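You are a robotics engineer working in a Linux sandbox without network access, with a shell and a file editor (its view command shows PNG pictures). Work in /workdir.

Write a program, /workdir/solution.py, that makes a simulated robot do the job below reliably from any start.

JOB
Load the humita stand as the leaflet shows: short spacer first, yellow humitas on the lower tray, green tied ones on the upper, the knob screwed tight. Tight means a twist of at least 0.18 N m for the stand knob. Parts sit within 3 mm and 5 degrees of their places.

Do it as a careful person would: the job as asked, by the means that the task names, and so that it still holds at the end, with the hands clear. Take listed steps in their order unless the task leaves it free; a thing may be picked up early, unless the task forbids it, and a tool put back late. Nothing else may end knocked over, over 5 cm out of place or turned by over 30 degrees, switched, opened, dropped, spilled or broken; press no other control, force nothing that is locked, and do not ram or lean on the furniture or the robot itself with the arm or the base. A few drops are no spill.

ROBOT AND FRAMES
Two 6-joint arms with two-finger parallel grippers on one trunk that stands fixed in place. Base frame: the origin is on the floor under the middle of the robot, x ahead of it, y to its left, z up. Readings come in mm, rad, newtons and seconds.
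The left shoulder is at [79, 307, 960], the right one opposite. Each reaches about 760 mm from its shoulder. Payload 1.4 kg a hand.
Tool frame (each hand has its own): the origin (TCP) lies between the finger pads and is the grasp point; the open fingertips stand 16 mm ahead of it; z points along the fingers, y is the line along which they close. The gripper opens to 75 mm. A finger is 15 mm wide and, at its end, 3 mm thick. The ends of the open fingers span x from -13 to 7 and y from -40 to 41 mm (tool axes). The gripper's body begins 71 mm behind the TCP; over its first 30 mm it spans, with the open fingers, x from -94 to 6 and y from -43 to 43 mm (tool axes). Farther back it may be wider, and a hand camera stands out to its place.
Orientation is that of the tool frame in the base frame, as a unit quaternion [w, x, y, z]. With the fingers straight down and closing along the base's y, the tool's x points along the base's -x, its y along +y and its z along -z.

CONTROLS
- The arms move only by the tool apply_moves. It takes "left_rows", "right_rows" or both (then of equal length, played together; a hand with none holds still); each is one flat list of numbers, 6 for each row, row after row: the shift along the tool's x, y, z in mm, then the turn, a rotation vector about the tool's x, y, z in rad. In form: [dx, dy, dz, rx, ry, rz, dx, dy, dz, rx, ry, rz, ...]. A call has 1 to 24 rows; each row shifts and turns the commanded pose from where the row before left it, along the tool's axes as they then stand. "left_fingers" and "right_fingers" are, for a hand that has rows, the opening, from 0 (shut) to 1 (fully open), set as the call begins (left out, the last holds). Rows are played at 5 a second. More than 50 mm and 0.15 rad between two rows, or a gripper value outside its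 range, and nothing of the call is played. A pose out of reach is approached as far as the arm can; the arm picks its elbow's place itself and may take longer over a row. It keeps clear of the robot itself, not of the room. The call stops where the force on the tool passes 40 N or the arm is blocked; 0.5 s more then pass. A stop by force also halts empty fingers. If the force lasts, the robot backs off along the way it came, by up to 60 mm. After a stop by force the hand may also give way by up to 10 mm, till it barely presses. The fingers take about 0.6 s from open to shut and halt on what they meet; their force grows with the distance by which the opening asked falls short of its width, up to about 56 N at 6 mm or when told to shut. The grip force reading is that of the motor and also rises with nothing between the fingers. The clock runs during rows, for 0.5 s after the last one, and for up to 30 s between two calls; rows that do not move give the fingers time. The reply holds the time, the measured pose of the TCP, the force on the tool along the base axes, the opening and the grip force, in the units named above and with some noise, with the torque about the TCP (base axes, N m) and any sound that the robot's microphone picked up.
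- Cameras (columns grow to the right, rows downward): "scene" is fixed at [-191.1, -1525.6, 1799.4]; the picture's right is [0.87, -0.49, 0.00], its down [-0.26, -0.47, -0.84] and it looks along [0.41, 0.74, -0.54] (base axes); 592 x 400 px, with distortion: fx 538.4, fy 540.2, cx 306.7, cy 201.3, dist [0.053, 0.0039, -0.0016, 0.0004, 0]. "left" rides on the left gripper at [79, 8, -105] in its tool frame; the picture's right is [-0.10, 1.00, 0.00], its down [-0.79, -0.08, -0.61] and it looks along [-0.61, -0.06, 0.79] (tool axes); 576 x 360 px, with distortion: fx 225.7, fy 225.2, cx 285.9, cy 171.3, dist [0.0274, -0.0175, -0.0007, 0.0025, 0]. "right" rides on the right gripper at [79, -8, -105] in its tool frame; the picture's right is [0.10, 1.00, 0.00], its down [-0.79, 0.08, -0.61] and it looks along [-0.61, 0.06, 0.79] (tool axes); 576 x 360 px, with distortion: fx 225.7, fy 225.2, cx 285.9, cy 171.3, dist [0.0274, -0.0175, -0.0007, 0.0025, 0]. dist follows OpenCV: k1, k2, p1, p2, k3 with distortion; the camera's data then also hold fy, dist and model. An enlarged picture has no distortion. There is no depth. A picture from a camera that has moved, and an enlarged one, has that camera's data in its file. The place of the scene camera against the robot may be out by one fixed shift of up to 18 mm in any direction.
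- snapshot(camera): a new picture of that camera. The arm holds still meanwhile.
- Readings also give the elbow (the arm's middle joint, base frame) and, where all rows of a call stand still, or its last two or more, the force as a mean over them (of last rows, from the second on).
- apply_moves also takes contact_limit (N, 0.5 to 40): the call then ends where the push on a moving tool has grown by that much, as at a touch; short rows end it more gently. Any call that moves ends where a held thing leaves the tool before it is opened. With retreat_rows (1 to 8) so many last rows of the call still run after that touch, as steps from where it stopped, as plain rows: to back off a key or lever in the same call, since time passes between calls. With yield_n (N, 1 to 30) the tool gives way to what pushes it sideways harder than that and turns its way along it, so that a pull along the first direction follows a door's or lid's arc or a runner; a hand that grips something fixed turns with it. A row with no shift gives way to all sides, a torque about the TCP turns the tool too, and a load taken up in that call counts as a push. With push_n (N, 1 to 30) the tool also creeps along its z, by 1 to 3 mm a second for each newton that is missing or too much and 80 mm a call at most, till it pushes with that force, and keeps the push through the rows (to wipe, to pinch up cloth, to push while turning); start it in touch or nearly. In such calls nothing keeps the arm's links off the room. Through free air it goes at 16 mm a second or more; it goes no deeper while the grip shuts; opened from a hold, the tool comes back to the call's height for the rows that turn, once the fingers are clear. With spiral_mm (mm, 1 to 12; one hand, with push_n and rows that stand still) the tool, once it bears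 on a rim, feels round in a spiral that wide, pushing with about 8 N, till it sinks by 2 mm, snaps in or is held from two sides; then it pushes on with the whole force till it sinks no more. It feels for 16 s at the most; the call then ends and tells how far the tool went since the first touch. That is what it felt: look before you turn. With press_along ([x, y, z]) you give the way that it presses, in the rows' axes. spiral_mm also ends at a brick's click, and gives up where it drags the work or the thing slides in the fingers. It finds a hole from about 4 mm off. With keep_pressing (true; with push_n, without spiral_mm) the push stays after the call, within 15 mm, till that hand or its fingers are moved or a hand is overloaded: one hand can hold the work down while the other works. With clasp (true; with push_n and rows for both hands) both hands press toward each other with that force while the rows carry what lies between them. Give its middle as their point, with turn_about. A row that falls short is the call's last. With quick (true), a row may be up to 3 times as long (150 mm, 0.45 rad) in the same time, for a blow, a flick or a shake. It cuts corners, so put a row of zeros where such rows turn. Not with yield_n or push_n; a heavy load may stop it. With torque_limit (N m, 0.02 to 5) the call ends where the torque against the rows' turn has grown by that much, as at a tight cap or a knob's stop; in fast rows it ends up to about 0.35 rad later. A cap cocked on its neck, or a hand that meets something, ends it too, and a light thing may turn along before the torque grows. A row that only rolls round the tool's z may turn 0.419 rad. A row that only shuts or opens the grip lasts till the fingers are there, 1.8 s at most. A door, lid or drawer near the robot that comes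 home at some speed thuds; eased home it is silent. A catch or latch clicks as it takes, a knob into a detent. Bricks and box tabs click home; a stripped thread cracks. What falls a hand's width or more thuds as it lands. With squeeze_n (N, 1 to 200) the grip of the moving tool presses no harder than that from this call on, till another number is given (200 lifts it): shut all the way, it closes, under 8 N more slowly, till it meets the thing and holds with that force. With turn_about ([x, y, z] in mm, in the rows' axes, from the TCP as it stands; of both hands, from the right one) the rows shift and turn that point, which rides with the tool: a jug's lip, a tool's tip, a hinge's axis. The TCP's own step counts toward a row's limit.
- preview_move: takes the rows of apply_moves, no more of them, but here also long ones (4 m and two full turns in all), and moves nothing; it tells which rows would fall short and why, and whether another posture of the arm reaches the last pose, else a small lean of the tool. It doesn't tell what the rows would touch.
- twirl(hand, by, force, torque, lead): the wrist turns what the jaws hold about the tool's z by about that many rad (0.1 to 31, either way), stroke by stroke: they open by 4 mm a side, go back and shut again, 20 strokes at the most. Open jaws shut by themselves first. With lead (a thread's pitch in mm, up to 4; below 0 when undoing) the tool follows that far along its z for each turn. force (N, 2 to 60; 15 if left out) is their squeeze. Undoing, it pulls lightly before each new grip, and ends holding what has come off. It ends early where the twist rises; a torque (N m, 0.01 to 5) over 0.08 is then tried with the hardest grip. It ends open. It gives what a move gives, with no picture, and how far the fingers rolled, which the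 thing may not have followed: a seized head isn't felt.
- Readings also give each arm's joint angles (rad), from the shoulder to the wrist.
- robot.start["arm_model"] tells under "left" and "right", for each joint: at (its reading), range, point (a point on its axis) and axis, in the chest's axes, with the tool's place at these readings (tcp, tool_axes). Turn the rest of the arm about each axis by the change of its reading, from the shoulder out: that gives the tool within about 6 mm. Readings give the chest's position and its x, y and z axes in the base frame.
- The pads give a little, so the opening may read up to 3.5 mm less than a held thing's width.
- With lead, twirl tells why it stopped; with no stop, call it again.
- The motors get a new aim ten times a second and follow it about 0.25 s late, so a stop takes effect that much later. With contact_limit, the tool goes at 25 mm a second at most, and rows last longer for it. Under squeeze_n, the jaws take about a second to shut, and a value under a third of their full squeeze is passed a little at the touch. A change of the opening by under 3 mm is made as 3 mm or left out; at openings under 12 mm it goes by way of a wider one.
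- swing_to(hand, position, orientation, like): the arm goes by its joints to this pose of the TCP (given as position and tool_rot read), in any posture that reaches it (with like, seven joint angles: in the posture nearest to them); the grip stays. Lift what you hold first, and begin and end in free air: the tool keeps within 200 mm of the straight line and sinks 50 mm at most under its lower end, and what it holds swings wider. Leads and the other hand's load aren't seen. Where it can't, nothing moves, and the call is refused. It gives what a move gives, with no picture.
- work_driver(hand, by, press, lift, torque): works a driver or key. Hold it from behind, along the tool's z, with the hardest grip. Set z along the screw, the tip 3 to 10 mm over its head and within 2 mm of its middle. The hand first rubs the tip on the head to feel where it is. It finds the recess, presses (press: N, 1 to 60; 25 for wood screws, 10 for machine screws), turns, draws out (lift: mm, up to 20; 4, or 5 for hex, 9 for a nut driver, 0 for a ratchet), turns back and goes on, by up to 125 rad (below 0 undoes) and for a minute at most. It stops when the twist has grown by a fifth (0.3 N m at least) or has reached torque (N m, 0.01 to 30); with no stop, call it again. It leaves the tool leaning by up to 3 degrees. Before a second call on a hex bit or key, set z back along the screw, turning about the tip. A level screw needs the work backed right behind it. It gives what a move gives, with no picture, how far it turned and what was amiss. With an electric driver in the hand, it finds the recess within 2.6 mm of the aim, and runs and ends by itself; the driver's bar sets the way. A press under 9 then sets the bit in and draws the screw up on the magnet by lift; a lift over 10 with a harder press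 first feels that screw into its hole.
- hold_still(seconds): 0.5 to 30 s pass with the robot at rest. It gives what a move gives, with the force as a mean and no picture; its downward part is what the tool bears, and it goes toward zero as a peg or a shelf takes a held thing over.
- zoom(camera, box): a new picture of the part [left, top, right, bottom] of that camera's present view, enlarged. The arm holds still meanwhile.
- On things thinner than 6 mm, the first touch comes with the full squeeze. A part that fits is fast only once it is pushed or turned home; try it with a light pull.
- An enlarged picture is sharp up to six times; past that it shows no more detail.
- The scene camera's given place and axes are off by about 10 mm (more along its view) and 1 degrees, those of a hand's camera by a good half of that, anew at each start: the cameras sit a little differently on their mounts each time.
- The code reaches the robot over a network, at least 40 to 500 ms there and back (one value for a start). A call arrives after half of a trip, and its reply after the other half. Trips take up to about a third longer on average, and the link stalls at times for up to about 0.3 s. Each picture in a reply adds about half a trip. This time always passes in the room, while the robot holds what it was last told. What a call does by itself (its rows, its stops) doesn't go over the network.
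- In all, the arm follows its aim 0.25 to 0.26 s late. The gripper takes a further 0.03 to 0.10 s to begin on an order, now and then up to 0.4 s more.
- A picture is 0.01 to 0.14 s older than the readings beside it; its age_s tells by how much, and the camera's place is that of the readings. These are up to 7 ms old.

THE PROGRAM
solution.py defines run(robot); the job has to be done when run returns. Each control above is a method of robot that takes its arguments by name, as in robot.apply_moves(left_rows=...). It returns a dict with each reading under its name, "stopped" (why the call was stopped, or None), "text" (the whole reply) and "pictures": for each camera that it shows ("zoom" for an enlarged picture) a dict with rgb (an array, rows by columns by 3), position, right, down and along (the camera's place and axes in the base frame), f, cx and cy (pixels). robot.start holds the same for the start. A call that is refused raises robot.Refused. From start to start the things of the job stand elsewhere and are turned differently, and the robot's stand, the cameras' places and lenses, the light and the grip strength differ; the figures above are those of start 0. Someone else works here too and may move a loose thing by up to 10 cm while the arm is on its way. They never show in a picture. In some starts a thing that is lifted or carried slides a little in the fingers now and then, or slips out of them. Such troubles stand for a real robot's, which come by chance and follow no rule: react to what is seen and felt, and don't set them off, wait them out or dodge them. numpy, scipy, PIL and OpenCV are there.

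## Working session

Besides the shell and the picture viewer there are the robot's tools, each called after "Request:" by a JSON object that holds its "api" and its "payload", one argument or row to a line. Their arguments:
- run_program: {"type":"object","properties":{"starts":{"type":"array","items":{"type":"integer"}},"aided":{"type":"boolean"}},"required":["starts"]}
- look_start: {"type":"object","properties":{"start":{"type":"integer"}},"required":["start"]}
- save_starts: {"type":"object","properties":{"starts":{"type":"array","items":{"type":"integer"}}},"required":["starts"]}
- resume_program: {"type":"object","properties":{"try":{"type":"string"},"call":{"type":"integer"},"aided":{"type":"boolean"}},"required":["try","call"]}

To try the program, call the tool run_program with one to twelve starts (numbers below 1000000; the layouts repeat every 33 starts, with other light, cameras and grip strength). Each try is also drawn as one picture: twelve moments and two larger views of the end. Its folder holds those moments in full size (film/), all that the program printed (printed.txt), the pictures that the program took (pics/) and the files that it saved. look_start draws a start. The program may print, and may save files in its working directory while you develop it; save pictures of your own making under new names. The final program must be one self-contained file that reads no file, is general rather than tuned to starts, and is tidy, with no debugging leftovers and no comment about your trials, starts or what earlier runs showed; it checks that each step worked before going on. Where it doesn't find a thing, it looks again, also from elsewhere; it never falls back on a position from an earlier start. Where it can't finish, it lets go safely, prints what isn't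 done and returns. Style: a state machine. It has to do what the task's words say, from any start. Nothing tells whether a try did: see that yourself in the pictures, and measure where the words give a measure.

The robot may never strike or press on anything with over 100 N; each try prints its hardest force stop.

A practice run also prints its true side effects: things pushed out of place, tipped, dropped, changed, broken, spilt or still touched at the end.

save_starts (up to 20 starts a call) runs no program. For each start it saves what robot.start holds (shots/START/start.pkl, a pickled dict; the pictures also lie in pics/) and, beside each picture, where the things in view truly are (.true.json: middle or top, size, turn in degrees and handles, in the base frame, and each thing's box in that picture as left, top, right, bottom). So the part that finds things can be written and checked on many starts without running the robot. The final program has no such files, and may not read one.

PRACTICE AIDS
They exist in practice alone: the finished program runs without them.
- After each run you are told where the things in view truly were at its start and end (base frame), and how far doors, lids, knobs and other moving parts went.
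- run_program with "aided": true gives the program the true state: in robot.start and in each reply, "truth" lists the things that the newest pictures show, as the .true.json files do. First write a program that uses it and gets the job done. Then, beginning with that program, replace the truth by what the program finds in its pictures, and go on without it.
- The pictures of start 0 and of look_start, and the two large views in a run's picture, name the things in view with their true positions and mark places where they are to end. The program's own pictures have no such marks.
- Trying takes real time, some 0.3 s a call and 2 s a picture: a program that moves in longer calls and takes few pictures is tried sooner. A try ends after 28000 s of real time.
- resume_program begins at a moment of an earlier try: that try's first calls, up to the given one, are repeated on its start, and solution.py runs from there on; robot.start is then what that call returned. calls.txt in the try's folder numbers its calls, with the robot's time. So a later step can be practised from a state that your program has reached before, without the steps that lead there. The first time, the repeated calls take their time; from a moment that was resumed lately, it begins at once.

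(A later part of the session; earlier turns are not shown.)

```bash
cd /workdir; cat src/p2* src/p6*
```

```text
# ---------------------------------------------------------------- the arm's true pose

CAMERA_MOUNT = {'left': pose((79.3, 7.7, -104.2), (-0.496, -0.548, 1.602)),
                'right': pose((79.1, -7.7, -104.0), (-0.533, -0.484, 1.4155))}
STIFFNESS = np.array([80, 80, 80, 10, 10, 10.0])                 # N m / rad
FRICTION = np.array([5.5, 7, 7.5, 10.8, 11, 10.5]) * 1e-3        # lag of a moving joint without load
FRICTION_GROWTH = np.array([0, 1.7, 1.7, 8, 8, 0]) * 1e-3        # and for each N m that it bears
DROOP = np.array([0, 3.4, 3.3, -1, 0, 0]) * 1e-3
BACKLASH = np.array([2.7, 1.5, 0.8, 1.4, 1.8, 0.9]) * 1e-3
MOST_SAG = 62.0                                                  # a greater lead of the command counts as a blocked arm
HEAVY = 2.0                                                      # from this weight on, a load bends the arm much
MID_POSTURE = np.array([0, 0.7, 1.3, 0.9, 0, 0])


class Calibration:
    """How the true tool and camera poses follow from an arm's joint readings."""

    PARTS = dict(base_turn=[0.015] * 3, base_shift=[15.0] * 3, mount_turn=[0.012] * 3,
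                 mount_shift=[4.0] * 3, offset=[1e-4] + [0.045] * 5, gain=[0.005] * 5 + [0.001],
                 sag=[1e-6, 0.001, 0.001, 0.01, 0.01, 0.003], backlash=[0.0005] * 6)
    SPREAD = np.concatenate(list(PARTS.values()))

    def __init__(self, side, x=None):
        self.side = side
        self.x = np.zeros(len(self.SPREAD)) if x is None else x
        ends = np.cumsum([len(v) for v in self.PARTS.values()])
        self.part = dict(zip(self.PARTS, np.split(self.x * self.SPREAD, ends[:-1])))
        centre = shoulder(side) + (400, 0, -150)
        self.base = pose(centre + self.part['base_shift'], self.part['base_turn']) @ shift(*-centre)
        self.mount = pose(self.part['mount_shift'], self.part['mount_turn']) @ CAMERA_MOUNT[side]

    def torque(self, q):
        """Rough torque of the arm's own weight at each joint."""
        hand = -0.009 * jacobian(self.side, q, (-34, 0, -96))[..., 2, :]
        fore = 2.5 * np.sin(q[..., 1] + q[..., 2] - ELBOW_BEND)
        hand[..., 1] += fore + 6.2 * np.sin(q[..., 1])
        hand[..., 2] += fore
        return hand

    def error(self, q, torque, play):
        p = self.part
        return (p['offset'] + p['gain'] * (q - MID_POSTURE) + p['sag'] * torque
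                - (BACKLASH + p['backlash']) * play)

    def tool(self, q, play=0.0, torque=None):
        torque = self.torque(q) if torque is None else torque
        return self.base @ forward(self.side, q + self.error(q, torque, play))

    def joints(self, T, play=0.0):
        """Joint readings at which the tool truly has pose T."""
        true = inverse(self.side, inv(self.base) @ T)
        q = true - self.part['offset']
        return true - self.error(q, self.torque(q), play)


# ---------------------------------------------------------------- moving an arm

class Trouble(Exception):
    """A step did not work out as it should."""


class Unseen(Trouble):
    """A thing does not show where it should."""


def play_after(play, path):
    """Where the joints sit in their backlash once they have gone this way."""
    for step in np.diff(path, axis=0):
        play = np.clip(play + step / np.maximum(BACKLASH, 0.002), -1, 1)
    return play


class Arm:
    """Joint-space control of one soft arm, with its friction and the sag under a load made good."""

    def __init__(self, robot, side):
        self.robot, self.side = robot, side
        self.cal = Calibration(side)
        self.q = None
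        self.play = np.zeros(6)             # where each joint sits in its backlash, -1 to 1
        self.weight = 0.0                   # of what the hand holds
        self.push = np.zeros(3)             # the force that the hand is to exert besides
        self.held = None
        self.opening = 75.0
        self.failures = []                  # tool poses of the grasps that have not led to their end
        self.samples, self.table_colour = [], None      # pictures of the table, and its colour in them
        self.read(robot.start)
        self.command = self.q.copy()
        self.anchored = False               # whether the robot's own aim is known to equal the command

    def read(self, reply):
        side, s = self.side, SIGN[self.side]
        j = reply[side + '_joint angles']
        q = np.array([-s * j[0], j[1], j[3], j[4], -s * (j[5] - np.pi / 2), -s * j[6]])
        J = jacobian(side, q)[:3]
        miss = reply[side + '_position'] - forward(side, q)[:3, 3]
        q += J.T @ np.linalg.solve(J @ J.T + 200.0 ** 2 * np.eye(3), miss)
        if self.q is not None:
            self.play = play_after(self.play, [self.q, q])
        self.q = q
        self.force = np.array(reply[side + '_contact_force'])
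        self.moment = np.array(reply[side + '_moment'])
        self.width = reply[side + '_gripper_width']
        self.clock = reply['clock']
        self.reply = reply

    @property
    def tool(self):
        return self.cal.tool(self.q, self.play)

    def load(self, q):
        """Torque at each joint from the push, and from as much of the held weight as the arm can bear."""
        J = jacobian(self.side, q)[..., :3, :] * 1e-3
        give = norm(J @ (J[..., 2, :] / STIFFNESS)[..., None], axis=-2) * 1e3
        return -np.minimum(self.weight, MOST_SAG / give) * J[..., 2, :] - self.push @ J

    def sag(self, q):
        """What the command needs beyond the joints' angles to hold them there, friction apart."""
        return -self.load(q) / STIFFNESS - DROOP

    def friction(self, q):
        return FRICTION + FRICTION_GROWTH * np.abs(self.cal.torque(q) + self.load(q))

    @property
    def lag(self):
        """How far the command is ahead of the joints, beyond what the load explains."""
        return self.command - self.q - self.sag(self.q)

    def anchor(self):
        """Give the arm an absolute aim, so that the commanded pose is known from here on."""
        aim = np.clip(self.command if self.anchored else self.q + self.sag(self.q), COMMAND_MIN, COMMAND_MAX)
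        T, s = forward(self.side, aim), SIGN[self.side]
        x, y, z, w = Rotation.from_matrix(T[:3, :3]).as_quat().tolist()
        like = np.array([-s * aim[0], aim[1], 0, aim[2], aim[3], np.pi / 2 - s * aim[4], -s * aim[5]])
        try:
            self.read(self.robot.swing_to(hand=self.side, position=T[:3, 3].tolist(),
                                          orientation=[w, x, y, z], like=like.tolist()))
        except self.robot.Refused:
            return
        self.command, self.anchored = aim, not self.reply['stopped']

    def send(self, commands, wait=0, opening=None, **options):
        """Play joint commands as rows. Returns why the arm did not get through them, or None."""
        if not self.anchored:
            self.anchor()
        steps = []
        for q in np.clip(np.reshape(commands, (-1, 6)), COMMAND_MIN, COMMAND_MAX):
            before = steps[-1] if steps else self.command
            move = inv(forward(self.side, before)) @ forward(self.side, q)
            count = int(max(norm(move[:3, 3]) / 44, norm(turn_of(move)) / 0.135)) + 1
            steps += [before + (q - before) * k / count for k in range(1, count + 1)]
        steps += [steps[-1] if steps else self.command] * wait
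        if opening is not None:
            self.opening = opening
            options[self.side + '_fingers'] = float(np.clip(opening / 75, 0, 1))
        for part in np.array_split(steps, (len(steps) + 23) // 24):
            poses = forward(self.side, np.vstack([self.command, part]))
            moves = inv(poses[:-1]) @ poses[1:]
            rows = np.round(np.c_[moves[:, :3, 3], turn_of(moves)], 7)
            self.read(self.robot.apply_moves(**{self.side + '_rows': rows.ravel().tolist()}, **options))
            self.command = part[-1]
            why = self.reply['stopped'] or next((key for key in self.reply if 'out of reach' in key), None)
            if why:
                self.command, self.anchored = self.q.copy(), False
                return why
        return None

    def commands(self, rows):
        """Commands that draw the joints, against their friction, through these angles."""
        lead, last, commands = self.lag, self.q.copy(), []
        for q, sag, friction in zip(rows, self.sag(rows), self.friction(rows)):
            moved = np.abs(q - last) > 0.0015
            lead = np.where(moved, 0.95 * friction * np.sign(q - last), lead)
            last = np.where(moved, q, last)
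            commands.append(last + lead + sag)
        return commands

    def follow(self, waypoints, speed=200.0, wait=0, **options):
        """Move through joint waypoints, starting and ending gently."""
        if not self.anchored:
            self.anchor()
        path = np.vstack([self.q, waypoints])
        fine = np.vstack([np.linspace(a, b, 6, endpoint=False) for a, b in zip(path, path[1:])] + [path[-1]])
        length = np.r_[0, np.cumsum(np.maximum(norm(np.diff(forward(self.side, fine)[:, :3, 3], axis=0), axis=1),
                                               norm(np.diff(fine, axis=0), axis=1) * 200) + 1e-6)]
        count = int(length[-1] / (speed / 5)) + 1
        weights = np.ones(count + 2 * (count > 1))
        weights[0], weights[-1] = 0.6, 0.25
        weights[-2:-1] = 0.6
        marks = np.cumsum(weights) / weights.sum() * length[-1]
        rows = np.stack([np.interp(marks, length, fine[:, j]) for j in range(6)], -1)
        play, why = self.play, self.send(self.commands(rows), wait, **options)
        if not why:
            self.play = play_after(play, np.vstack([path[0], rows + np.outer(marks / marks[-1], self.q - rows[-1])]))
        return why

    def through(self, poses):
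        """Joint waypoints for a series of tool poses that begins near the present one."""
        q = self.cal.joints(poses, self.play)
        return self.cal.joints(poses, np.clip(self.play + (q - self.q) / np.maximum(2 * BACKLASH, 0.004), -1, 1))

    def glide(self, T, speed=60.0, wait=0, **options):
        """Move the tool in a straight line."""
        start = self.tool
        turn, way = turn_of(inv(start) @ T), T[:3, 3] - start[:3, 3]
        count = int(max(norm(way) / 12, norm(turn) / 0.1)) + 1
        path = self.through(np.array([shift(*way * k / count) @ start @ pose(turn=turn * k / count)
                                      for k in range(1, count + 1)]))
        if joint_room(path).min() < -0.17:
            raise Trouble('a pose is out of reach')
        why = self.follow(path, speed, wait, **options)
        if why and 'out of reach' in why:
            why = self.follow(path[norm(path - self.q, axis=1).argmin():], speed, wait, **options)
        self.check_hold()
        if why and 'out of reach' not in why:
            raise Trouble('the %s arm was stopped: %s' % (self.side, why))

    def miss(self, T, point=(0, 0, 0), axes=3):
        """How far a point of the tool is from where it would be at pose T; with two axes, height apart."""
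        return norm((apply(T, point) - apply(self.tool, point))[:axes])

    def reaches(self, poses):
        return joint_room(self.cal.joints(poses)).min() > -0.16

    def settle(self, T, level=0.8, height=1.5, turn=deg(1.0), point=(0, 0, 0), tries=6):
        """Correct the tool's pose till a point of it is within the tolerances. True on success."""
        scale = 1 / np.array([level, level, height, turn, turn, turn])
        boost = np.zeros(6)
        for attempt in range(tries + 1):
            now = self.tool
            miss = np.r_[apply(T, point) - apply(now, point), turn_of(T @ inv(now))] * scale
            if max(norm(miss[:2]), abs(miss[2]), norm(miss[3:])) < 1:
                return True
            if attempt < tries:
                lag, friction, before = self.lag, self.friction(self.q), self.q.copy()
                step = self.best_step(jacobian(self.side, self.q, point) * scale[:, None], miss, lag)
                way = np.sign(step)
                slack = np.where(way * lag > 0.5 * friction, 0.5, 1) * np.maximum(0, 0.85 * friction - way * lag)
                step += way * BACKLASH * (1 - way * self.play)
                most = 1.5 * friction + 0.008
                self.send([self.q + step + self.sag(self.q) + np.clip(lag + way * (slack + boost), -most, most)], wait=1)
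                stuck = (way != 0) & (way * (self.q - before) < 0.3 * np.abs(step))
                boost = np.where(stuck, boost + 0.08 * friction, 0)
        return False

    @staticmethod
    def best_step(J, miss, lag):
        """Joint step that promises the least miss, given that each joint that moves is a little off."""
        best, best_cost = np.zeros(6), np.inf
        for use in np.array(list(itertools.product((False, True), repeat=6))[1:]):
            step = np.zeros(6)
            step[use] = np.linalg.lstsq(J[:, use], miss, rcond=None)[0]
            doubt = np.where(step * lag > 0, 0.0014, 0.0024) * use
            cost = norm(J @ step - miss) ** 2 + norm(J * doubt) ** 2
            if cost < best_cost:
                best, best_cost = step, cost
        return best

    def rest(self, rows=2, **options):
        return self.send([], rows, **options)

    def check_hold(self):
        """Raise Trouble if the fingers are no longer as far apart as the held thing is wide."""
        if self.held and 'left the tool' in (self.reply['stopped'] or ''):
            self.rest(5)
        if self.held and self.width < 0.6 * GRIPS[self.held.kind].width:
            raise Trouble('the %s is not in the hand' % self.part_with().kind)

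    def part_with(self):
        """Count the hand as empty. Returns what it held."""
        thing, self.held, self.weight, self.push = self.held, None, 0.0, np.zeros(3)
        thing.grasp = None
        return thing




# ---------------------------------------------------------------- planning

PINCH = np.array([-1.0, 0.0, 9.0])      # the middle of the fingertips' pads
# Width between the fingers, height of their lowest corner, squeeze, weight, preferred tilt.
Grip = collections.namedtuple('Grip', 'width corner squeeze weight tilt')
GRIPS = {'foot': Grip(10, 96, 60, 9.5, 40), 'tray': Grip(27, 9, 60, 3.1, 42),
         'short spacer': Grip(24, 5, 30, 0.4, 42), 'long spacer': Grip(24, 13, 30, 0.6, 25),
         'knob': Grip(35, 15, 30, 0.3, 25),
         'yellow humita': Grip(44, 7.5, 4.5, 0.8, 10), 'green humita': Grip(44, 7.5, 4.5, 0.8, 10)}
# The leaflet's order, with the height at which each part sits on the stand.
STEPS = [('short spacer', 14.0), ('tray', 36.0), ('yellow humita', 36.0 + TRAY_FLOOR), ('long spacer', 66.0),
         ('tray', 102.0), ('green humita', 102.0 + TRAY_FLOOR), ('knob', 132.0)]
OVER_FENCES = 13.0      # height of the fingers' lowest corner for a thing on a tray
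THREAD_PITCH, THREAD_LENGTH = 1.25, 7.5
KNOB_FACE = deg(36)     # from one flat of the knob's head to the next
NEVER = 1000.0
TRAYS_APART = 252.0     # from here on, one tray can pass another
< truncated lines 295-473 >
...imum(side_gaps(rim, solid + keep_out).min(1), world.inside_table(rim).min(1) + 5)
    room = np.minimum(room, side_gaps(places[:, :2, 3], solid + keep_out))
    boards = side_gaps(rim, [b.prisms()[0] for b in world.of('board')] + BODY_PRISMS)
    on_board = boards.max(1) < (2 if thing.kind in HUMITAS else -5)
    places[on_board, 2, 3] += 6
    if thing.kind in SPACERS:       # they mirror the wood, and hardly show on it
        room[on_board] = np.minimum(room[on_board], 15)
    good = (room > 14) & (on_board | (boards.min(1) > 7))
    return places[good], room[good]


def set_aside(world, arms, thing, keep_out, onward):
    """The best way to put a thing down elsewhere; onward(thing) is the cost of going on from there."""
    places, room = free_places(world, thing, keep_out)
    holds = {arm: grasps(world, arm, thing) for arm in arms}
    found = []
    for first, second in itertools.product([arm for arm in arms if len(holds[arm][1])], arms):
        guess = np.maximum(0, 35 - room) / 15 + norm(places[:, :2, 3] - thing.xy, axis=1) / 500
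        for arm in (first, second):
            way = places[:, :2, 3] - shoulder(arm.side)[:2]
            askew = wrap(yaw_of(places) - heading(way), np.pi) * (thing.kind in HUMITAS)
            guess += np.maximum(0, norm(way, axis=1) + 70 * askew ** 2 - 480) ** 2 / 6000 + 0.2 * askew ** 2
        for _ in range(6):
            if not len(guess) or guess.min() > 12:
                break
            k = guess.argmin()
            transfer = best_placing(world, first, thing, *holds[first], places[k])
            if transfer:
                cost = transfer.cost + max(0, 35 - room[k]) / 15 + norm(places[k, :2, 3] - thing.xy) / 500
                found.append(transfer._replace(cost=cost + onward(Thing(thing.kind, transfer.target))))
            guess[norm(places[:, :2, 3] - places[k, :2, 3], axis=1) < 40] = NEVER
    best = cheapest(found)
    return best if best and best.cost < NEVER else None


def remoteness(xy):
    return min(norm(xy - shoulder(side)[:2]) for side in SIGN)


def sweep(world, arm, thing, sense, tilt, roll):
    """How the lower finger of the open, rolled hand can push a far round thing sideways and ever more inward."""
    xy, path, turn, centre = thing.xy, [], 0.0, shoulder(arm.side)
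    hand = shift(y=-12 * sense, z=10) @ pointing(0, tilt) @ spin(2, sense * roll) @ shift(-7, 38.5 * sense, -16)
    solid = [t.prisms()[0] for t in world.things if t is not thing]
    run_up = shift(*centre) @ spin(2, -0.02 * sense) @ shift(*-centre)
    while remoteness(xy) > 670 and len(path) < 25 and (not path or side_gaps(xy, solid) > 36):
        turns = np.clip(turn + deg(np.arange(5 if path else 25, -3, -0.5)), 0, deg(35))
        frames = upright(*xy, TABLE, heading(xy - centre[:2]) + sense * turns)
        poses = frames @ shift(x=np.minimum(1.5 + 23 * turns, 9)) @ hand
        good = (arm.cal.joints(poses)[:, 2] > 0.42) & (world.clearance(arm, poses, 75, [thing]) > 6)
        if not path:
            good &= world.clearance(arm, run_up @ poses, 75, [thing]) > 6
        if not good.any():
            break
        k = good.argmax()
        path += [poses[k]] if path else [run_up @ poses[k], poses[k]]
        turn, xy = turns[k], xy + 6 * sense * frames[k, :2, 1]
    return Sweep(DETOUR + (remoteness(xy) - 664) / 20, arm, thing, upright(*xy, TABLE), np.array(path))


def best_sweep(world, arms, thing, least):
    """The sweep that brings a thing nearest, or None if none gains the least distance that is asked."""
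    best = cheapest(sweep(world, arm, thing, *way) for arm in arms
                    for way in itertools.product((1, -1), deg([64, 70, 76]), deg([55, 75])))
    return best if remoteness(best.target[:2, 3]) < remoteness(thing.xy) - least else None


DETOUR = 3.0        # what one more transfer is worth


class Plan:
    """Chooses each next transfer for a stand that is to be loaded at a given spot."""

    def __init__(self, world, arms, spot):
        self.world, self.arms, self.spot = world, arms, spot

    def step(self):
        """The index of the leaflet's step that is due; one past the last when all parts are on."""
        needed = collections.Counter()
        for k, (kind, _) in enumerate(STEPS):
            needed[kind] += 4 if kind in HUMITAS else 1
            if sum(t.fitted for t in self.world.of(kind)) < needed[kind]:
                return k
        return len(STEPS)

    def due(self):
        """The kind of part that is to go on next, or None."""
        return STEPS[self.step()][0] if self.step() < len(STEPS) else None

    def targets(self, kind):
        """The free places on the stand for the next thing of this kind."""
        trays = sorted((t for t in self.world.of('tray') if t.fitted), key=lambda t: t.pose[2, 3])
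        height = [z for k, z in STEPS if k == kind][len(trays) if kind == 'tray' else 0]
        if kind not in HUMITAS:
            return np.array([self.spot @ shift(z=height)])
        tier = HUMITAS.index(kind)
        tray = level(trays[tier].pose) if tier < len(trays) else self.spot @ shift(z=height - TRAY_FLOOR)
        return np.array([T for T in tray @ POCKETS
                         if all(norm(t.xy - T[:2, 3]) > 30 for t in self.world.of(kind) if t.fitted)])

    def world_for(self, kind):
        """The world with as much of the stand as will be there when such a thing is due."""
        stand = [Thing('foot', self.spot)]
        if kind not in ('short spacer', 'tray'):
            stand.append(Thing('tray', self.spot @ shift(z=116 if kind in ('green humita', 'knob') else 52)))
        return self.world.changed(self.world.on_stand(), stand)

    def keep_out(self, kind):
        """Where such a thing may not lie: at the stand's spot, and on the foot's way there."""
        return [(*self.spot[:2, 3], 0, 0, 0, 85 if kind == 'short spacer' else 125, 0)] + [
            lane(foot.xy, self.spot[:2, 3], 80) for foot in self.world.loose('foot')]

    def onward(self, thing, source):
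        """The cost of taking a thing from its place to the stand, when its turn has come."""
        holds = [(arm, *grasps(self.world_for(thing.kind).changed([source]), arm, thing)) for arm in self.arms]
        costs = []
        for target in self.targets(thing.kind):
            transfer = cheapest(best_placing(World(back=self.world.back), arm, thing, options, cost, target,
                                             thing.kind not in HUMITAS) for arm, options, cost in holds)
            costs.append(transfer.cost if transfer else NEVER)
        if any(len(cost) for _, _, cost in holds) and min(costs) >= NEVER:
            return 3 * DETOUR
        return min(costs)

    def aside(self, thing, keep_out=(), helps=lambda moved: True):
        return set_aside(self.world, self.arms, thing, self.keep_out(thing.kind) + list(keep_out),
                         lambda moved: self.onward(moved, thing) if helps(moved) else NEVER)

    def in_the_way(self):
        """Things that lie where the stand will be, or that could not be taken once it is there."""
        found = []
        for thing in self.world.loose(*SMALL):
            if side_gaps(apply(thing.pose, thing.rim()), self.keep_out(thing.kind)).min() < 5:
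                found.append(thing)
            else:
                alone = self.world_for(thing.kind).changed(self.world.loose(*SMALL))
                now = self.world.changed(self.world.loose(*SMALL))
                if grasp_cost(alone, self.arms, thing) > grasp_cost(now, self.arms, thing) + 2 * DETOUR:
                    found.append(thing)
        return sorted(found, key=lambda t: t.xy[0])

    def clearing(self, things):
        """A way to set one of these things aside, or None."""
        return next(filter(None, map(self.aside, things)), None)

    def within_reach(self, thing, without=(), plus=()):
        return grasp_cost(self.world.changed(without, plus), self.arms, thing) < NEVER

    def too_far(self):
        """The spacers and the knob, as far as no hand gets to them with some reach to spare."""
        return [t for t in self.world.loose(*SPACERS, 'knob')
                if remoteness(t.xy) > 680 and grasp_cost(World(back=self.world.back), self.arms, t) > DETOUR]

    def unblock(self, things):
        """Set aside a neighbour that keeps the hand from one of these things."""
        for thing in things:
            neighbours = [t for t in self.world.loose(*SMALL) if t is not thing and norm(t.xy - thing.xy) < 260]
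            if self.within_reach(thing) or not self.within_reach(thing, neighbours):
                continue
            for group in itertools.chain(*(itertools.combinations(neighbours, count) for count in (1, 2))):
                if self.within_reach(thing, group):
                    transfer = cheapest(self.aside(t, [(*thing.xy, 0, 0, 0, 200, 0)],
                                                   lambda moved: self.within_reach(thing, group, [moved]))
                                        for t in group)
                    if transfer:
                        return transfer
        raise Trouble('no way to move the ' + things[0].kind)

    def bring(self, things, targets):
        """The next transfer that brings one of these things to a target, and whether it gets there."""
        kind = things[0].kind
        on_rod = kind not in HUMITAS
        best = cheapest(direct(self.world, self.arms, t, targets, on_rod) for t in things)
        if best and best.cost < 2 * DETOUR:
            return best, True

        def onward(thing, source):
            transfer = direct(self.world.changed([source]), self.arms, thing, targets, on_rod)
            return transfer.cost if transfer else NEVER

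        relay = cheapest(set_aside(self.world, self.arms, t, self.keep_out(kind), lambda moved: onward(moved, t))
                         for t in things)
        if best and (not relay or best.cost < relay.cost + DETOUR):
            return best, True
        return relay or self.unblock(things), False

    def placing_foot(self):
        """The next transfer toward having the foot at its spot, and whether it is that last one."""
        things = self.in_the_way()
        if things:
            return self.clearing(things) or self.unblock(things), False
        foot, = self.world.of('foot')
        transfer = direct(self.world, self.arms, foot, self.spot)
        return (transfer, True) if transfer else (self.unblock([foot]), False)

    def loading(self):
        """The next transfer toward the leaflet's step that is due, and whether it ends on the stand."""
        kind = self.due()
        targets, things = self.targets(kind), self.world.loose(kind)
        for thing in self.world.loose(*SMALL):
            if not thing.on_table and thing.kind == kind:
                return self.bring([thing], targets[norm(targets[:, :2, 3] - thing.xy, axis=1).argmin()])
            if not thing.on_table:
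                return self.aside(thing) or self.unblock([thing]), False
        if not things:
            raise Trouble('cannot find the ' + kind)
        away = [min(norm(T[:3, 3] - shoulder(arm.side)) for arm in self.arms) for T in targets]
        if kind == 'tray':
            beneath = [t for t in things if norm(t.xy - self.spot[:2, 3]) < TRAYS_APART]
            barring = [min(things, key=lambda t: norm(t.xy - far.xy)) for far in self.too_far()]
            things = beneath or barring or things
        return self.bring(things, targets[np.argmax(away)])

    def next(self):
        """What is to be done next, and whether a part gets to its place by that."""
        drawing = cheapest(best_sweep(self.world, self.arms, t, 25 if self.due() == 'short spacer' != t.kind else 6)
                           for t in self.too_far())
        errand = drawing or self.due() == 'tray' and not self.world.top_tray() and self.clearing(self.in_the_way())
        if errand:
            return errand, False
        return self.placing_foot() if self.world.loose('foot') else self.loading()


def rehearse(world, arms, spot, limit):
    """The cost of the whole job with the stand at this spot, as far as it stays under a limit."""
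    world = World([copy.copy(t) for t in world.things], world.back, world.corners)
    plan, total = Plan(world, arms, spot), 0.0
    if not world.loose('foot'):
        world.move_stand(spot)
    try:
        while total < limit and plan.due():
            transfer, arrives = plan.next()
            transfer.thing.pose, transfer.thing.fitted = transfer.target, arrives
            total += transfer.cost + DETOUR
    except Trouble:
        pass
    return NEVER - plan.step() if plan.due() else total


def stand_spots(world, arms):
    """Spots for the stand, the most promising first."""
    x, y = grid(np.arange(250, world.back, 8.0), np.arange(-640, 641, 8.0))
    xy = np.c_[x, y]
    away = np.array([norm(xy - shoulder(arm.side)[:2], axis=1) for arm in arms])
    trays = np.sort(np.array([norm(xy - t.xy, axis=1) for t in world.of('tray')]), 0)
    good = (world.inside_table(xy) > 80) & (trays[0] > 205) & (trays[1] > 255) & (away.min(0) < 600)
    xy, away = xy[good], away[:, good]
    ways = np.linspace(xy, world.of('foot')[0].xy, 12, endpoint=False)
    good = side_gaps(ways, [t.prisms()[0] for t in world.of('board', 'tray')]).min(0) > 78
    xy, away, ways = xy[good], away[:, good], ways[:, good]
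    guess = (np.maximum(0, away.min(0) - 440) ** 2 + np.maximum(0, 400 - away.min(0)) ** 2) / 900
    for thing in world.of(*SMALL, 'tray'):
        far = np.array([norm(thing.xy - shoulder(arm.side)[:2]) for arm in arms])[:, None]
        limits = (580, 540) if thing.kind in HUMITAS else (700, 630)
        relayed = ((far > limits[0]) | (away > limits[1])).all(0)
        apart = side_gaps(ways, thing.prisms()[:1])
        blocking = ((apart[0] < 130) | (apart.min(0) < 85)) & (thing.kind != 'tray')
        guess += (relayed | blocking) * DETOUR * (4 if thing.kind == 'tray' else 1.5)
    for thing in Plan(world, arms, None).too_far():
        lanes = [lane(shoulder(side)[:2], thing.xy, 0) for side in SIGN]
        guess += np.maximum(0, 110 - side_gaps(xy, [min(lanes, key=lambda prism: prism[3])])) / 3
    while len(guess) and guess.min() < NEVER:
        k = guess.argmin()
        bearings = np.array([heading(xy[k] - shoulder(arm.side)[:2]) for arm in arms])
        share = np.exp(-np.maximum(0, away[:, k] - away[:, k].min()) / 60)
        yield upright(*xy[k], TABLE, np.angle((share * np.exp(4j * bearings)).sum()) / 4 + np.pi / 4)
        guess[norm(xy - xy[k], axis=1) < 45] = NEVER


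def choose_spot(world, arms):
    best, least = None, NEVER + 1
    for count, spot in enumerate(itertools.islice(stand_spots(world, arms), 12)):
        if count > 3 and least < NEVER / 2:
            break
        cost = rehearse(world, arms, spot, min(least, 130))
        if cost < least:
            best, least = spot, cost
    if best is None:
        raise Trouble('no room for the stand')
    return best
```

```bash
cd /workdir; sed -n 18,205p src/p6*
```

```text
NEVER = 1000.0
TRAYS_APART = 252.0     # from here on, one tray can pass another
Transfer = collections.namedtuple('Transfer', 'cost arm thing grasp target')
Sweep = collections.namedtuple('Sweep', 'cost arm thing target path')


def level(T):
    return upright(T[0, 3], T[1, 3], T[2, 3], yaw_of(T))


def turns(kind):
    """The turns about the vertical that leave such a thing looking the same."""
    count = 2 if kind in HUMITAS else 4 if kind in ('foot', 'tray') else 24
    return spin(2, np.arange(count) * 2 * np.pi / count)


def lean(grasp):
    """How far the fingers lean from the vertical of the thing that they hold."""
    return np.arctan2(-grasp[..., 2, 0], -grasp[..., 2, 2])


def lane(a, b, radius):
    """The prism that a disc sweeps on its way between two places."""
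    return (*(a + b) / 2, heading(b - a), norm(b - a) / 2, 0, radius, 0)


def over_rod(seat):
    """The pose at which a part that is to sit here waits above the rod's tip."""
    return shift(z=TABLE + ROD_TOP + 7 - seat[..., 2, 3]) @ seat


def release_pose(kind, seat, grasp):
    """How far a part can be lowered on the rod before the rod's tip nears the hand's body."""
    tilt = lean(grasp)
    free = (64 - 5 * np.abs(np.sin(tilt))) / np.maximum(np.cos(tilt), 0.1)
    pinch = grasp[..., 2, :3] @ PINCH + grasp[..., 2, 3]
    return shift(z=np.maximum(0, TABLE + ROD_TOP - free - pinch - seat[..., 2, 3])) @ seat


def reach_cost(arm, T):
    """How awkward tool poses are for an arm."""
    q = arm.cal.joints(T)
    room = np.delete(np.minimum(q - Q_MIN, Q_MAX - q), 2, -1).min(-1)
    elbow, body = q[..., 2], body_gap(arm.side, q)
    return (np.maximum(0, 1.0 - elbow) ** 2 * 4 + np.maximum(0, Q_MIN[2] + 0.05 - elbow) * 25
            + np.maximum(0, 0.2 - room) ** 2 * 15 + 0.15 * q[..., 4] ** 2 + 0.05 * q[..., 5] ** 2
            + np.maximum(0, 25 - body) ** 2 / 200
            + NEVER * ((room < 0.02) | (elbow < 0.38) | (elbow > Q_MAX[2] - 0.1) | (body < 8)))


def crowding_cost(world, arm, T, opening):
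    """How near the arm comes to other things, at these tool poses and on its way down to them."""
    spheres = arm_spheres(arm.side, T, opening)
    flat = [TABLE_PRISM] + [t.prisms()[0] for t in world.of('board', 'tray', 'foot')]
    flat = [p for p in flat if p[6] < max(T[..., 2, 3].min(), TABLE + 12)]
    tall = [p for p in world.prisms() if p not in flat + BODY_PRISMS]
    ends = (hand_spheres(arm.side, opening)[:, 2] > -15).nonzero()[0]
    tips, rest = sphere_gap(spheres[..., ends, :], flat), sphere_gap(np.delete(spheres, ends, -2), flat)
    others = np.minimum(sphere_gap(spheres, tall), rest)
    return np.maximum(0, 14 - others) ** 2 / 60 + NEVER * ((others < 3) | (tips < 0.5))


def openings(kind):
    """Openings for taking a thing: the usual one and a close one."""
    return GRIPS[kind].width + 20, GRIPS[kind].width + 9


def grasp_of(kind, azimuth, tilt):
    """The tool's pose in a thing's frame, with the fingers' lowest corner at the height that suits the thing."""
    height = GRIPS[kind].corner + 7 * np.cos(tilt) + np.where(tilt > 0, 8, -12) * np.sin(tilt)
    return shift(z=height) @ pointing(azimuth, tilt) @ shift(*-PINCH)


def grasps(world, arm, thing):
    """The grasps by which an arm can take a thing from where it is, with their costs."""
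    if thing.grasp is not None:
        held = [thing.grasp] if arm.held is thing else []
        return np.reshape(held, (-1, 4, 4)), np.zeros(len(held))
    grip, frame = GRIPS[thing.kind], level(thing.pose)
    count = 2 if thing.kind in HUMITAS else 24
    azimuth, tilt, extra = grid(np.arange(count) * 2 * np.pi / count,
                                deg(np.arange(-20, 71 if thing.kind == 'foot' else 61, 5)),
                                [0, 3.5] if thing.on_table else [max(0, OVER_FENCES - grip.corner)])
    options = shift(z=extra) @ grasp_of(thing.kind, azimuth, tilt)
    cost = reach_cost(arm, frame @ options) + ((tilt - deg(grip.tilt)) / deg(35)) ** 2 * 0.5 + 0.15 * extra
    for T in arm.failures:
        apart = inv(T) @ frame @ options
        cost += 1.5 * ((norm(apart[:, :3, 3], axis=1) < 20) & (norm(turn_of(apart), axis=1) < deg(13)))
    if thing.kind == 'foot':
        cost += 0.8 * np.abs(wrap(azimuth, np.pi / 2))
    options, cost = options[cost < NEVER], cost[cost < NEVER]
    if len(cost):
        others = world.changed([thing])
        wide, close = (crowding_cost(others, arm, frame @ options, opening) for opening in openings(thing.kind))
        cost += np.minimum(wide, close + 0.7)
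    return options[cost < NEVER], cost[cost < NEVER]


def best_placing(world, arm, thing, options, cost, targets, on_rod=False):
    """The cheapest of these grasps together with one of the target poses, or None."""
    targets = (np.reshape(targets, (-1, 1, 4, 4)) @ turns(thing.kind)).reshape(-1, 4, 4)
    which, where = grid(np.arange(len(options)), np.arange(len(targets)))
    toward = (targets[where, :3, :3] @ options[which, :3, 1:2])[..., 0]
    ahead = np.cross(targets[where, :3, 3] - shoulder(arm.side), toward)[:, 2] > -150
    which, where = which[ahead], where[ahead]
    if not len(which):
        return None
    low = high = targets[where]
    if on_rod:
        low, high = release_pose(thing.kind, low, options[which]), over_rod(low)
    else:
        high = shift(z=15) @ low
    cost = cost[which] + np.maximum(reach_cost(arm, low @ options[which]), reach_cost(arm, high @ options[which]))
    order = np.argsort(cost)[:150]
    order = order[cost[order] < NEVER]
    if not len(order):
        return None
    stack = [t for t in world.of('foot', 'tray', *SPACERS) if on_rod and norm(t.xy - targets[0, :2, 3]) < 10]
    cost = cost[order] + crowding_cost(world.changed([thing] + stack), arm,
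                                       shift(z=4) @ low[order] @ options[which[order]], openings(thing.kind)[1])
    best = order[cost.argmin()]
    return Transfer(cost.min(), arm, thing, options[which[best]], targets[where[best]]) if cost.min() < NEVER else None


def widest_turn(world, arm, centre, grasp):
    """The longest clockwise turn that an arm can give the knob with this grasp, as its first and last yaw."""
    yaws = deg(np.arange(360, -360, -4.0))
    poses = centre @ spin(2, yaws) @ grasp
    q = arm.cal.joints(poses)
    room = np.delete(np.minimum(q - Q_MIN, Q_MAX - q), 2, -1).min(-1)
    good = ((room > 0.1) & (q[:, 2] > 0.7) & (body_gap(arm.side, q) > 20)
            & (world.clearance(arm, poses, 56, without=world.of('knob', 'foot')) > 8))
    run = max((list(run) for ok, run in itertools.groupby(range(len(yaws)), good.__getitem__) if ok),
              key=len, default=[len(yaws) // 2])
    return yaws[run[0]], yaws[run[-1]]


def knob_strokes(world, arms, centre):
    """The arm and grasp that turn the knob best, the yaw at which a stroke begins, and how far it goes."""
    options = []
    for arm, tilt in itertools.product(arms, np.arange(5, 51, 5)):
        grasp = grasp_of('knob', 0.0, deg(tilt))
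        first, last = widest_turn(world, arm, centre, grasp)
        stroke = min(4, (first - last + 0.01) // KNOB_FACE) * KNOB_FACE
        merit = stroke + 0.1 * min(first - last - stroke, 0.7) - 0.006 * abs(tilt - GRIPS['knob'].tilt)
        options.append((merit, arm, grasp, (first + last + stroke) / 2, stroke))
    best = max(options, key=lambda option: option[0])
    if not best[-1]:
        raise Trouble('no arm can turn the knob')
    return best[1:]


def grasp_cost(world, arms, thing):
    return min(grasps(world, arm, thing)[1].min(initial=NEVER) for arm in arms)


def best_grasp(world, arms, thing):
    """The arm and grasp that take a thing most easily, or None."""
    holds = [(cost, arm, grasp) for arm in arms for grasp, cost in zip(*grasps(world, arm, thing))]
    return min(holds, key=lambda hold: hold[0])[1:] if holds else None


def cheapest(transfers):
    return min(filter(None, transfers), key=lambda t: t.cost, default=None)


def direct(world, arms, thing, targets, on_rod=False):
    """The best way to bring a thing to one of the targets in one go, or None."""
    return cheapest(best_placing(world, arm, thing, *grasps(world, arm, thing), targets, on_rod) for arm in arms)


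def free_places(world, thing, keep_out):
    """Poses at which a thing could be put down, with the room round each."""
    yaws = deg(np.arange(0, 180, 15)) if thing.kind in HUMITAS else [0.0]
    x, y, yaw = grid(np.arange(200, world.back, 15.0), np.arange(-660, 661, 15.0), yaws)
    near = np.hypot(x - 60, np.abs(y) - 300)
    keep = (near > 230) & (near < 640) & (world.inside_table(np.c_[x, y]) > 30)
    places = upright(x[keep], y[keep], TABLE, yaw[keep])
    rim = apply(places, thing.rim()[::2])
    solid = [p for t in world.things if t is not thing and t.kind != 'board' for p in t.prisms()[:1]]
    room = np.minimum(side_gaps(rim, solid + keep_out).min(1), world.inside_table(rim).min(1) + 5)
    room = np.minimum(room, side_gaps(places[:, :2, 3], solid + keep_out))
    boards = side_gaps(rim, [b.prisms()[0] for b in world.of('board')] + BODY_PRISMS)
    on_board = boards.max(1) < (2 if thing.kind in HUMITAS else -5)
    places[on_board, 2, 3] += 6
    if thing.kind in SPACERS:       # they mirror the wood, and hardly show on it
        room[on_board] = np.minimum(room[on_board], 15)
    good = (room > 14) & (on_board | (boards.min(1) > 7))
```

```bash
cd /workdir; grep -n "" runs/034_start90/log.txt | awk -F: '$1>=255 && $1<=345' | cut -c1-260
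```

```text
255:== green humita right tilt 55 cost 2.3 from [ 507.  -497.2  745.9] to [ 662.  -145.4  845.6] yaw -115
256:  meas 618 [1.7 0.9 0.3] [0.1 0.  0.1] 0.99
257:  anchor moved 620 [-1.2  0.5 -0.9] dt 0.90
258:  meas 621 [ 0.9 -0.4  0. ] [ 0.1 -0.6 -1.7] 0.98
259:  gripped 623 43.50 4.60 [ 1.2  0.  -1.8] [ 0.1 -0.3  0. ]
260:  inhand 625 [ 1.4 -0.3  4.6] [ 0.2  2.3 -0.3]  [100.   72.9] w 43.50 tilt []
261:  anchor moved 628 [1.2 0.3 2. ] dt 1.10
262:  inhand 629 [ 0.2 -0.1  0.1] [-0.1  0.1  0. ]  [100.   72.9] w 43.50 tilt [3]
263:  tray 630 [ 3.6  1.4 -0.6] [-0.1  0.1 -0. ] 118 z 101.7 tilt 0.2
264:   [632 apply_moves] {'stopped': 'stopped in row 2 (right hand): the force on the tool passed its limit at 40 N (the readings are from after the stop); the commanded pose is now the measured one'}
265:  send stop 632 stopped in row 2 (right hand): the force on the to q [0.1, 1.22, 0.55, 0.73, -0.8, -0.78] c [[0.11, 1.27, 0.44, 0.79, -0.79, -0.78]]
266:   [635 apply_moves] {'stopped': 'stopped in row 1 (right hand): the force on the tool passed its limit at 40 N (the readings are from after the stop); the commanded pose is now the measured one'}
267:  send stop 635 stopped in row 1 (right hand): the force on the to q [0.1, 1.21, 0.55, 0.76, -0.79, -0.77] c [[0.1, 1.25, 0.45, 0.79, -0.75, -0.76]]
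268:  unsettled 635 [-11.1   0.9 -14.8] [0.4 2.7 0.4] q [0.1, 1.21, 0.55, 0.76, -0.79, -0.77] lag [ 0.   9.4  6.8  6.9  6.2 -0. ]
269:   [637 apply_moves] {'stopped': 'stopped in row 6 (right hand): the force on the tool passed its limit at 40 N (the readings are from after the stop); the commanded pose is now the measured one'}
270:  send stop 637 stopped in row 6 (right hand): the force on the to q [0.1, 1.23, 0.54, 0.73, -0.79, -0.77] c [[0.1, 1.24, 0.49, 0.71, -0.77, -0.77]]
271:Trouble: the right arm was stopped: stopped in row 6 (right hand): the force on the tool passed its limit at 40 N (the readings are from after the stop); the commanded pose is now the measured one
272:#### call 637 t=1116 real 1836 cpu 61 recover
273:  inhand 642 [ 1.2 -0.3  3.9] [-0.2 -5.4 -0.2]  [100.   42.9] w 43.50 tilt [2]
274:#### call 646 t=1133 real 1874 cpu 61 survey
275:  tray 674 [-1.7  0.4  0.9] [-0.   0.1  0.8] 147 z 102.6 tilt 0.3
276:  tray 676 [-0.5 -0.5  0.8] [ 0.1 -0.1  0. ] 164 z 103.3 tilt 0.2
277:  tray 678 [-0.3 -0.1  0.1] [-0. -0.  0.] 166 z 103.4 tilt 0.2
278:  tray 680 [ 1.5  1.3 -1. ] [-0.   0.2  0.1] 164 z 102.4 tilt 0.3
279:  things bo(499,133) bo(499,-348) tr*(598,-113) tr*(598,-113) fo*(598,-113) ye*(530,-80) ye*(665,-144) ye*(628,-45) ye*(565,-180) lo*(598,-113) sh*(598,-113) gr(475,-571) gr(478,-312) gr(508,-498) gr(497,-386) kn(469,15) missing [] spot [ 594.3 -114.2]
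280:#### call 680 t=1182 real 1948 cpu 64 choose
281:== green humita right tilt 55 cost 2.8 from [ 497.4 -385.9  745.9] to [ 665.8 -143.1  845.7] yaw 66
282:  meas 682 [-2.4 -0.7  0.2] [-0.1 -0.1  0.2] 1.00
283:  meas 685 [0.2 0.1 0.2] [-0.   0.5 -1.6] 0.92
284:  gripped 687 43.30 4.20 [-0.5  0.1 -1.1] [ 0.2  0.  -0. ]
285:  inhand 689 [-1.2  0.4  4.5] [-0.2 -2.1 -0.4]  [100.   71.4] w 43.30 tilt [1]
286:  anchor moved 692 [-1.8 -0.  -3.7] dt 1.00
287:  inhand 693 [ 0.3  0.2 -0.6] [ 0.1 -2.8  0. ]  [100.   72.9] w 43.30 tilt [1]
288:  tray 694 [6.9 2.4 1.2] [-0.  -0.  -0.1] 115 z 103.6 tilt 0.3
289:Trouble: a pose is out of reach
290:#### call 694 t=1210 real 1995 cpu 65 recover
291:  inhand 698 [ 0.4  0.1 -0.2] [0.1 0.  0.1]  [100.   72.9] w 43.30 tilt [1]
292:#### call 702 t=1227 real 2021 cpu 65 survey
293:  tray 730 [5.1 5.2 0.4] [ 0.1 -0.1  0.1] 198 z 103.9 tilt 0.2
294:  tray 732 [-1.3 -1.1 -0.8] [-0.1 -0.1  0. ] 163 z 103.2 tilt 0.2
295:  tray 734 [-0.6 -0.5 -1.8] [-0.1  0.1 -0. ] 159 z 101.3 tilt 0.3
296:  tray 736 [2.  1.7 1.3] [0.1 0.1 0. ] 165 z 102.6 tilt 0.3
297:  things bo(499,133) bo(499,-348) tr*(598,-113) tr*(598,-113) fo*(598,-113) ye*(530,-80) ye*(665,-144) ye*(628,-45) ye*(565,-180) lo*(598,-113) sh*(598,-113) gr(475,-571) gr(478,-312) gr(508,-498) gr(500,-387) kn(469,15) missing [] spot [ 597.7 -113. ]
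298:#### call 736 t=1277 real 2090 cpu 67 choose
299:== green humita right tilt 55 cost 2.9 from [ 477.9 -312.5  745.9] to [ 665.9 -143.1  845.9] yaw 66
300:  meas 738 [-1.8 -0.1  0.2] [-0.1 -0.1 -0.7] 1.00
301:  meas 741 [0.8 0.2 0.1] [-0.   0.3 -1.5] 0.95
302:  gripped 743 43.30 4.80 [-1.3  0.1 -1.7] [ 0.3  0.2 -0. ]
303:  inhand 745 [-2.1  0.4  4.3] [-0.3 -1.  -0.3]  [100.   72.9] w 43.30 tilt []
304:  anchor moved 748 [1.4 0.5 3.6] dt 1.00
305:  inhand 749 [0.5 0.2 0.2] [ 0.1 -2.8  0.1]  [100.   72.9] w 43.30 tilt [1]
306:  tray 750 [ 2.8  0.3 -0.2] [-0.  -0.  -0.1] 115 z 102.4 tilt 0.3
307:Trouble: a pose is out of reach
308:#### call 750 t=1304 real 2131 cpu 68 recover
309:  inhand 754 [-0.2  0.1 -3.7] [0.1 0.6 0.1]  [100.   78.6] w 43.30 tilt [2]
310:#### call 759 t=1322 real 2155 cpu 68 survey
311:  tray 787 [-2.7  0.1  0.6] [-0.1 -0.   0. ] 144 z 103.0 tilt 0.3
312:  tray 789 [-1.5 -1.9 -0. ] [ 0.1 -0.1 -0. ] 158 z 103.0 tilt 0.2
313:  tray 791 [-0.5  0.3 -1.6] [-0.  0.  0.] 162 z 101.5 tilt 0.3
314:  tray 793 [-0.3 -0.4  1.7] [ 0.2 -0.1  0. ] 160 z 103.2 tilt 0.1
315:  things bo(499,133) bo(499,-348) tr*(595,-113) tr*(595,-113) fo*(595,-113) ye*(528,-81) ye*(663,-145) ye*(626,-45) ye*(563,-180) lo*(595,-113) sh*(595,-113) gr(475,-572) gr(481,-315) gr(508,-498) gr(500,-387) kn(470,15) missing [] spot [ 597.8 -112.9]
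316:#### call 793 t=1370 real 2222 cpu 70 choose
317:== green humita right tilt 55 cost 4.0 from [ 507.9 -497.8  745.6] to [ 663.3 -143.6  846.5] yaw -114
318:  meas 795 [1.6 0.7 0.5] [ 0.  -0.1 -0.1] 1.00
319:  meas 798 [0.7 0.5 0.2] [ 0.  -0.5 -1.9] 0.92
320:  gripped 800 43.30 5.00 [ 1.3 -0.  -1.7] [-0.2 -0.3 -0. ]
321:  inhand 802 [ 1.5 -0.5  4.8] [ 0.2  2.3 -0.5]  [100.   72.9] w 43.30 tilt []
322:  anchor moved 805 [1.5 0.6 3. ] dt 1.00
323:  inhand 806 [-0.2 -0.2 -0.7] [-0.2  2.5  0.1]  [100.   72.9] w 43.30 tilt [1]
324:  tray 807 [ 4.4  1.5 -0.6] [-0.2  0.1 -0.1] 114 z 102.6 tilt 0.3
325:Trouble: a pose is out of reach
326:#### call 807 t=1397 real 2262 cpu 71 recover
327:  inhand 811 [ 0.1 -0.1 -3.7] [-0.2 -0.3  0.1]  [100.   78.6] w 43.30 tilt [1]
328:#### call 815 t=1413 real 2283 cpu 71 survey
329:  tray 843 [-2.7 -0.3  0.1] [-0.  -0.   0.1] 149 z 102.7 tilt 0.3
330:  tray 845 [-0.9 -1.1  0.3] [ 0.1 -0.1 -0. ] 161 z 103.0 tilt 0.2
331:  tray 847 [-0.6 -0.7 -1.9] [-0.1  0.1 -0. ] 166 z 101.1 tilt 0.3
332:  tray 849 [2.  2.1 1.8] [0.1 0.  0.1] 163 z 102.9 tilt 0.3
333:  things bo(499,133) bo(499,-348) tr*(598,-113) tr*(598,-113) fo*(598,-113) ye*(530,-80) ye*(665,-144) ye*(628,-45) ye*(565,-180) lo*(598,-113) sh*(598,-113) gr(474,-571) gr(509,-499) gr(500,-387) gr(481,-315) kn(470,15) missing [] spot [ 595.2 -113.4]
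334:#### call 849 t=1462 real 2347 cpu 73 choose
335:== green humita right tilt 55 cost 4.4 from [ 499.8 -387.3  745.9] to [ 665.9 -143.2  846.2] yaw 66
336:  meas 851 [-2.4 -0.3  0.2] [-0.1 -0.1  0.1] 1.00
337:  meas 854 [-0.2 -0.   0.2] [-0.   0.5 -1.6] 0.93
338:  gripped 856 43.30 7.80 [-0.8  0.1 -0.9] [ 0.3  0.2 -0. ]
339:  inhand 858 [-2.   0.3  4.2] [-0.3 -1.1 -0.3]  [100.   71.4] w 43.30 tilt []
340:  anchor moved 861 [0.5 0.4 2.2] dt 1.00
341:  inhand 862 [0.2 0.1 0.4] [ 0.  -1.1 -0. ]  [100.   71.4] w 43.30 tilt [1]
342:  tray 863 [ 2.2  0.1 -0.3] [-0.  -0.  -0.1] 122 z 102.6 tilt 0.3
343:Trouble: a pose is out of reach
344:#### call 863 t=1489 real 2388 cpu 74 recover
345:  inhand 867 [0.6 0.  0.2] [-0.  -0.6 -0. ]  [100.   71.4] w 43.30 tilt [1]
```

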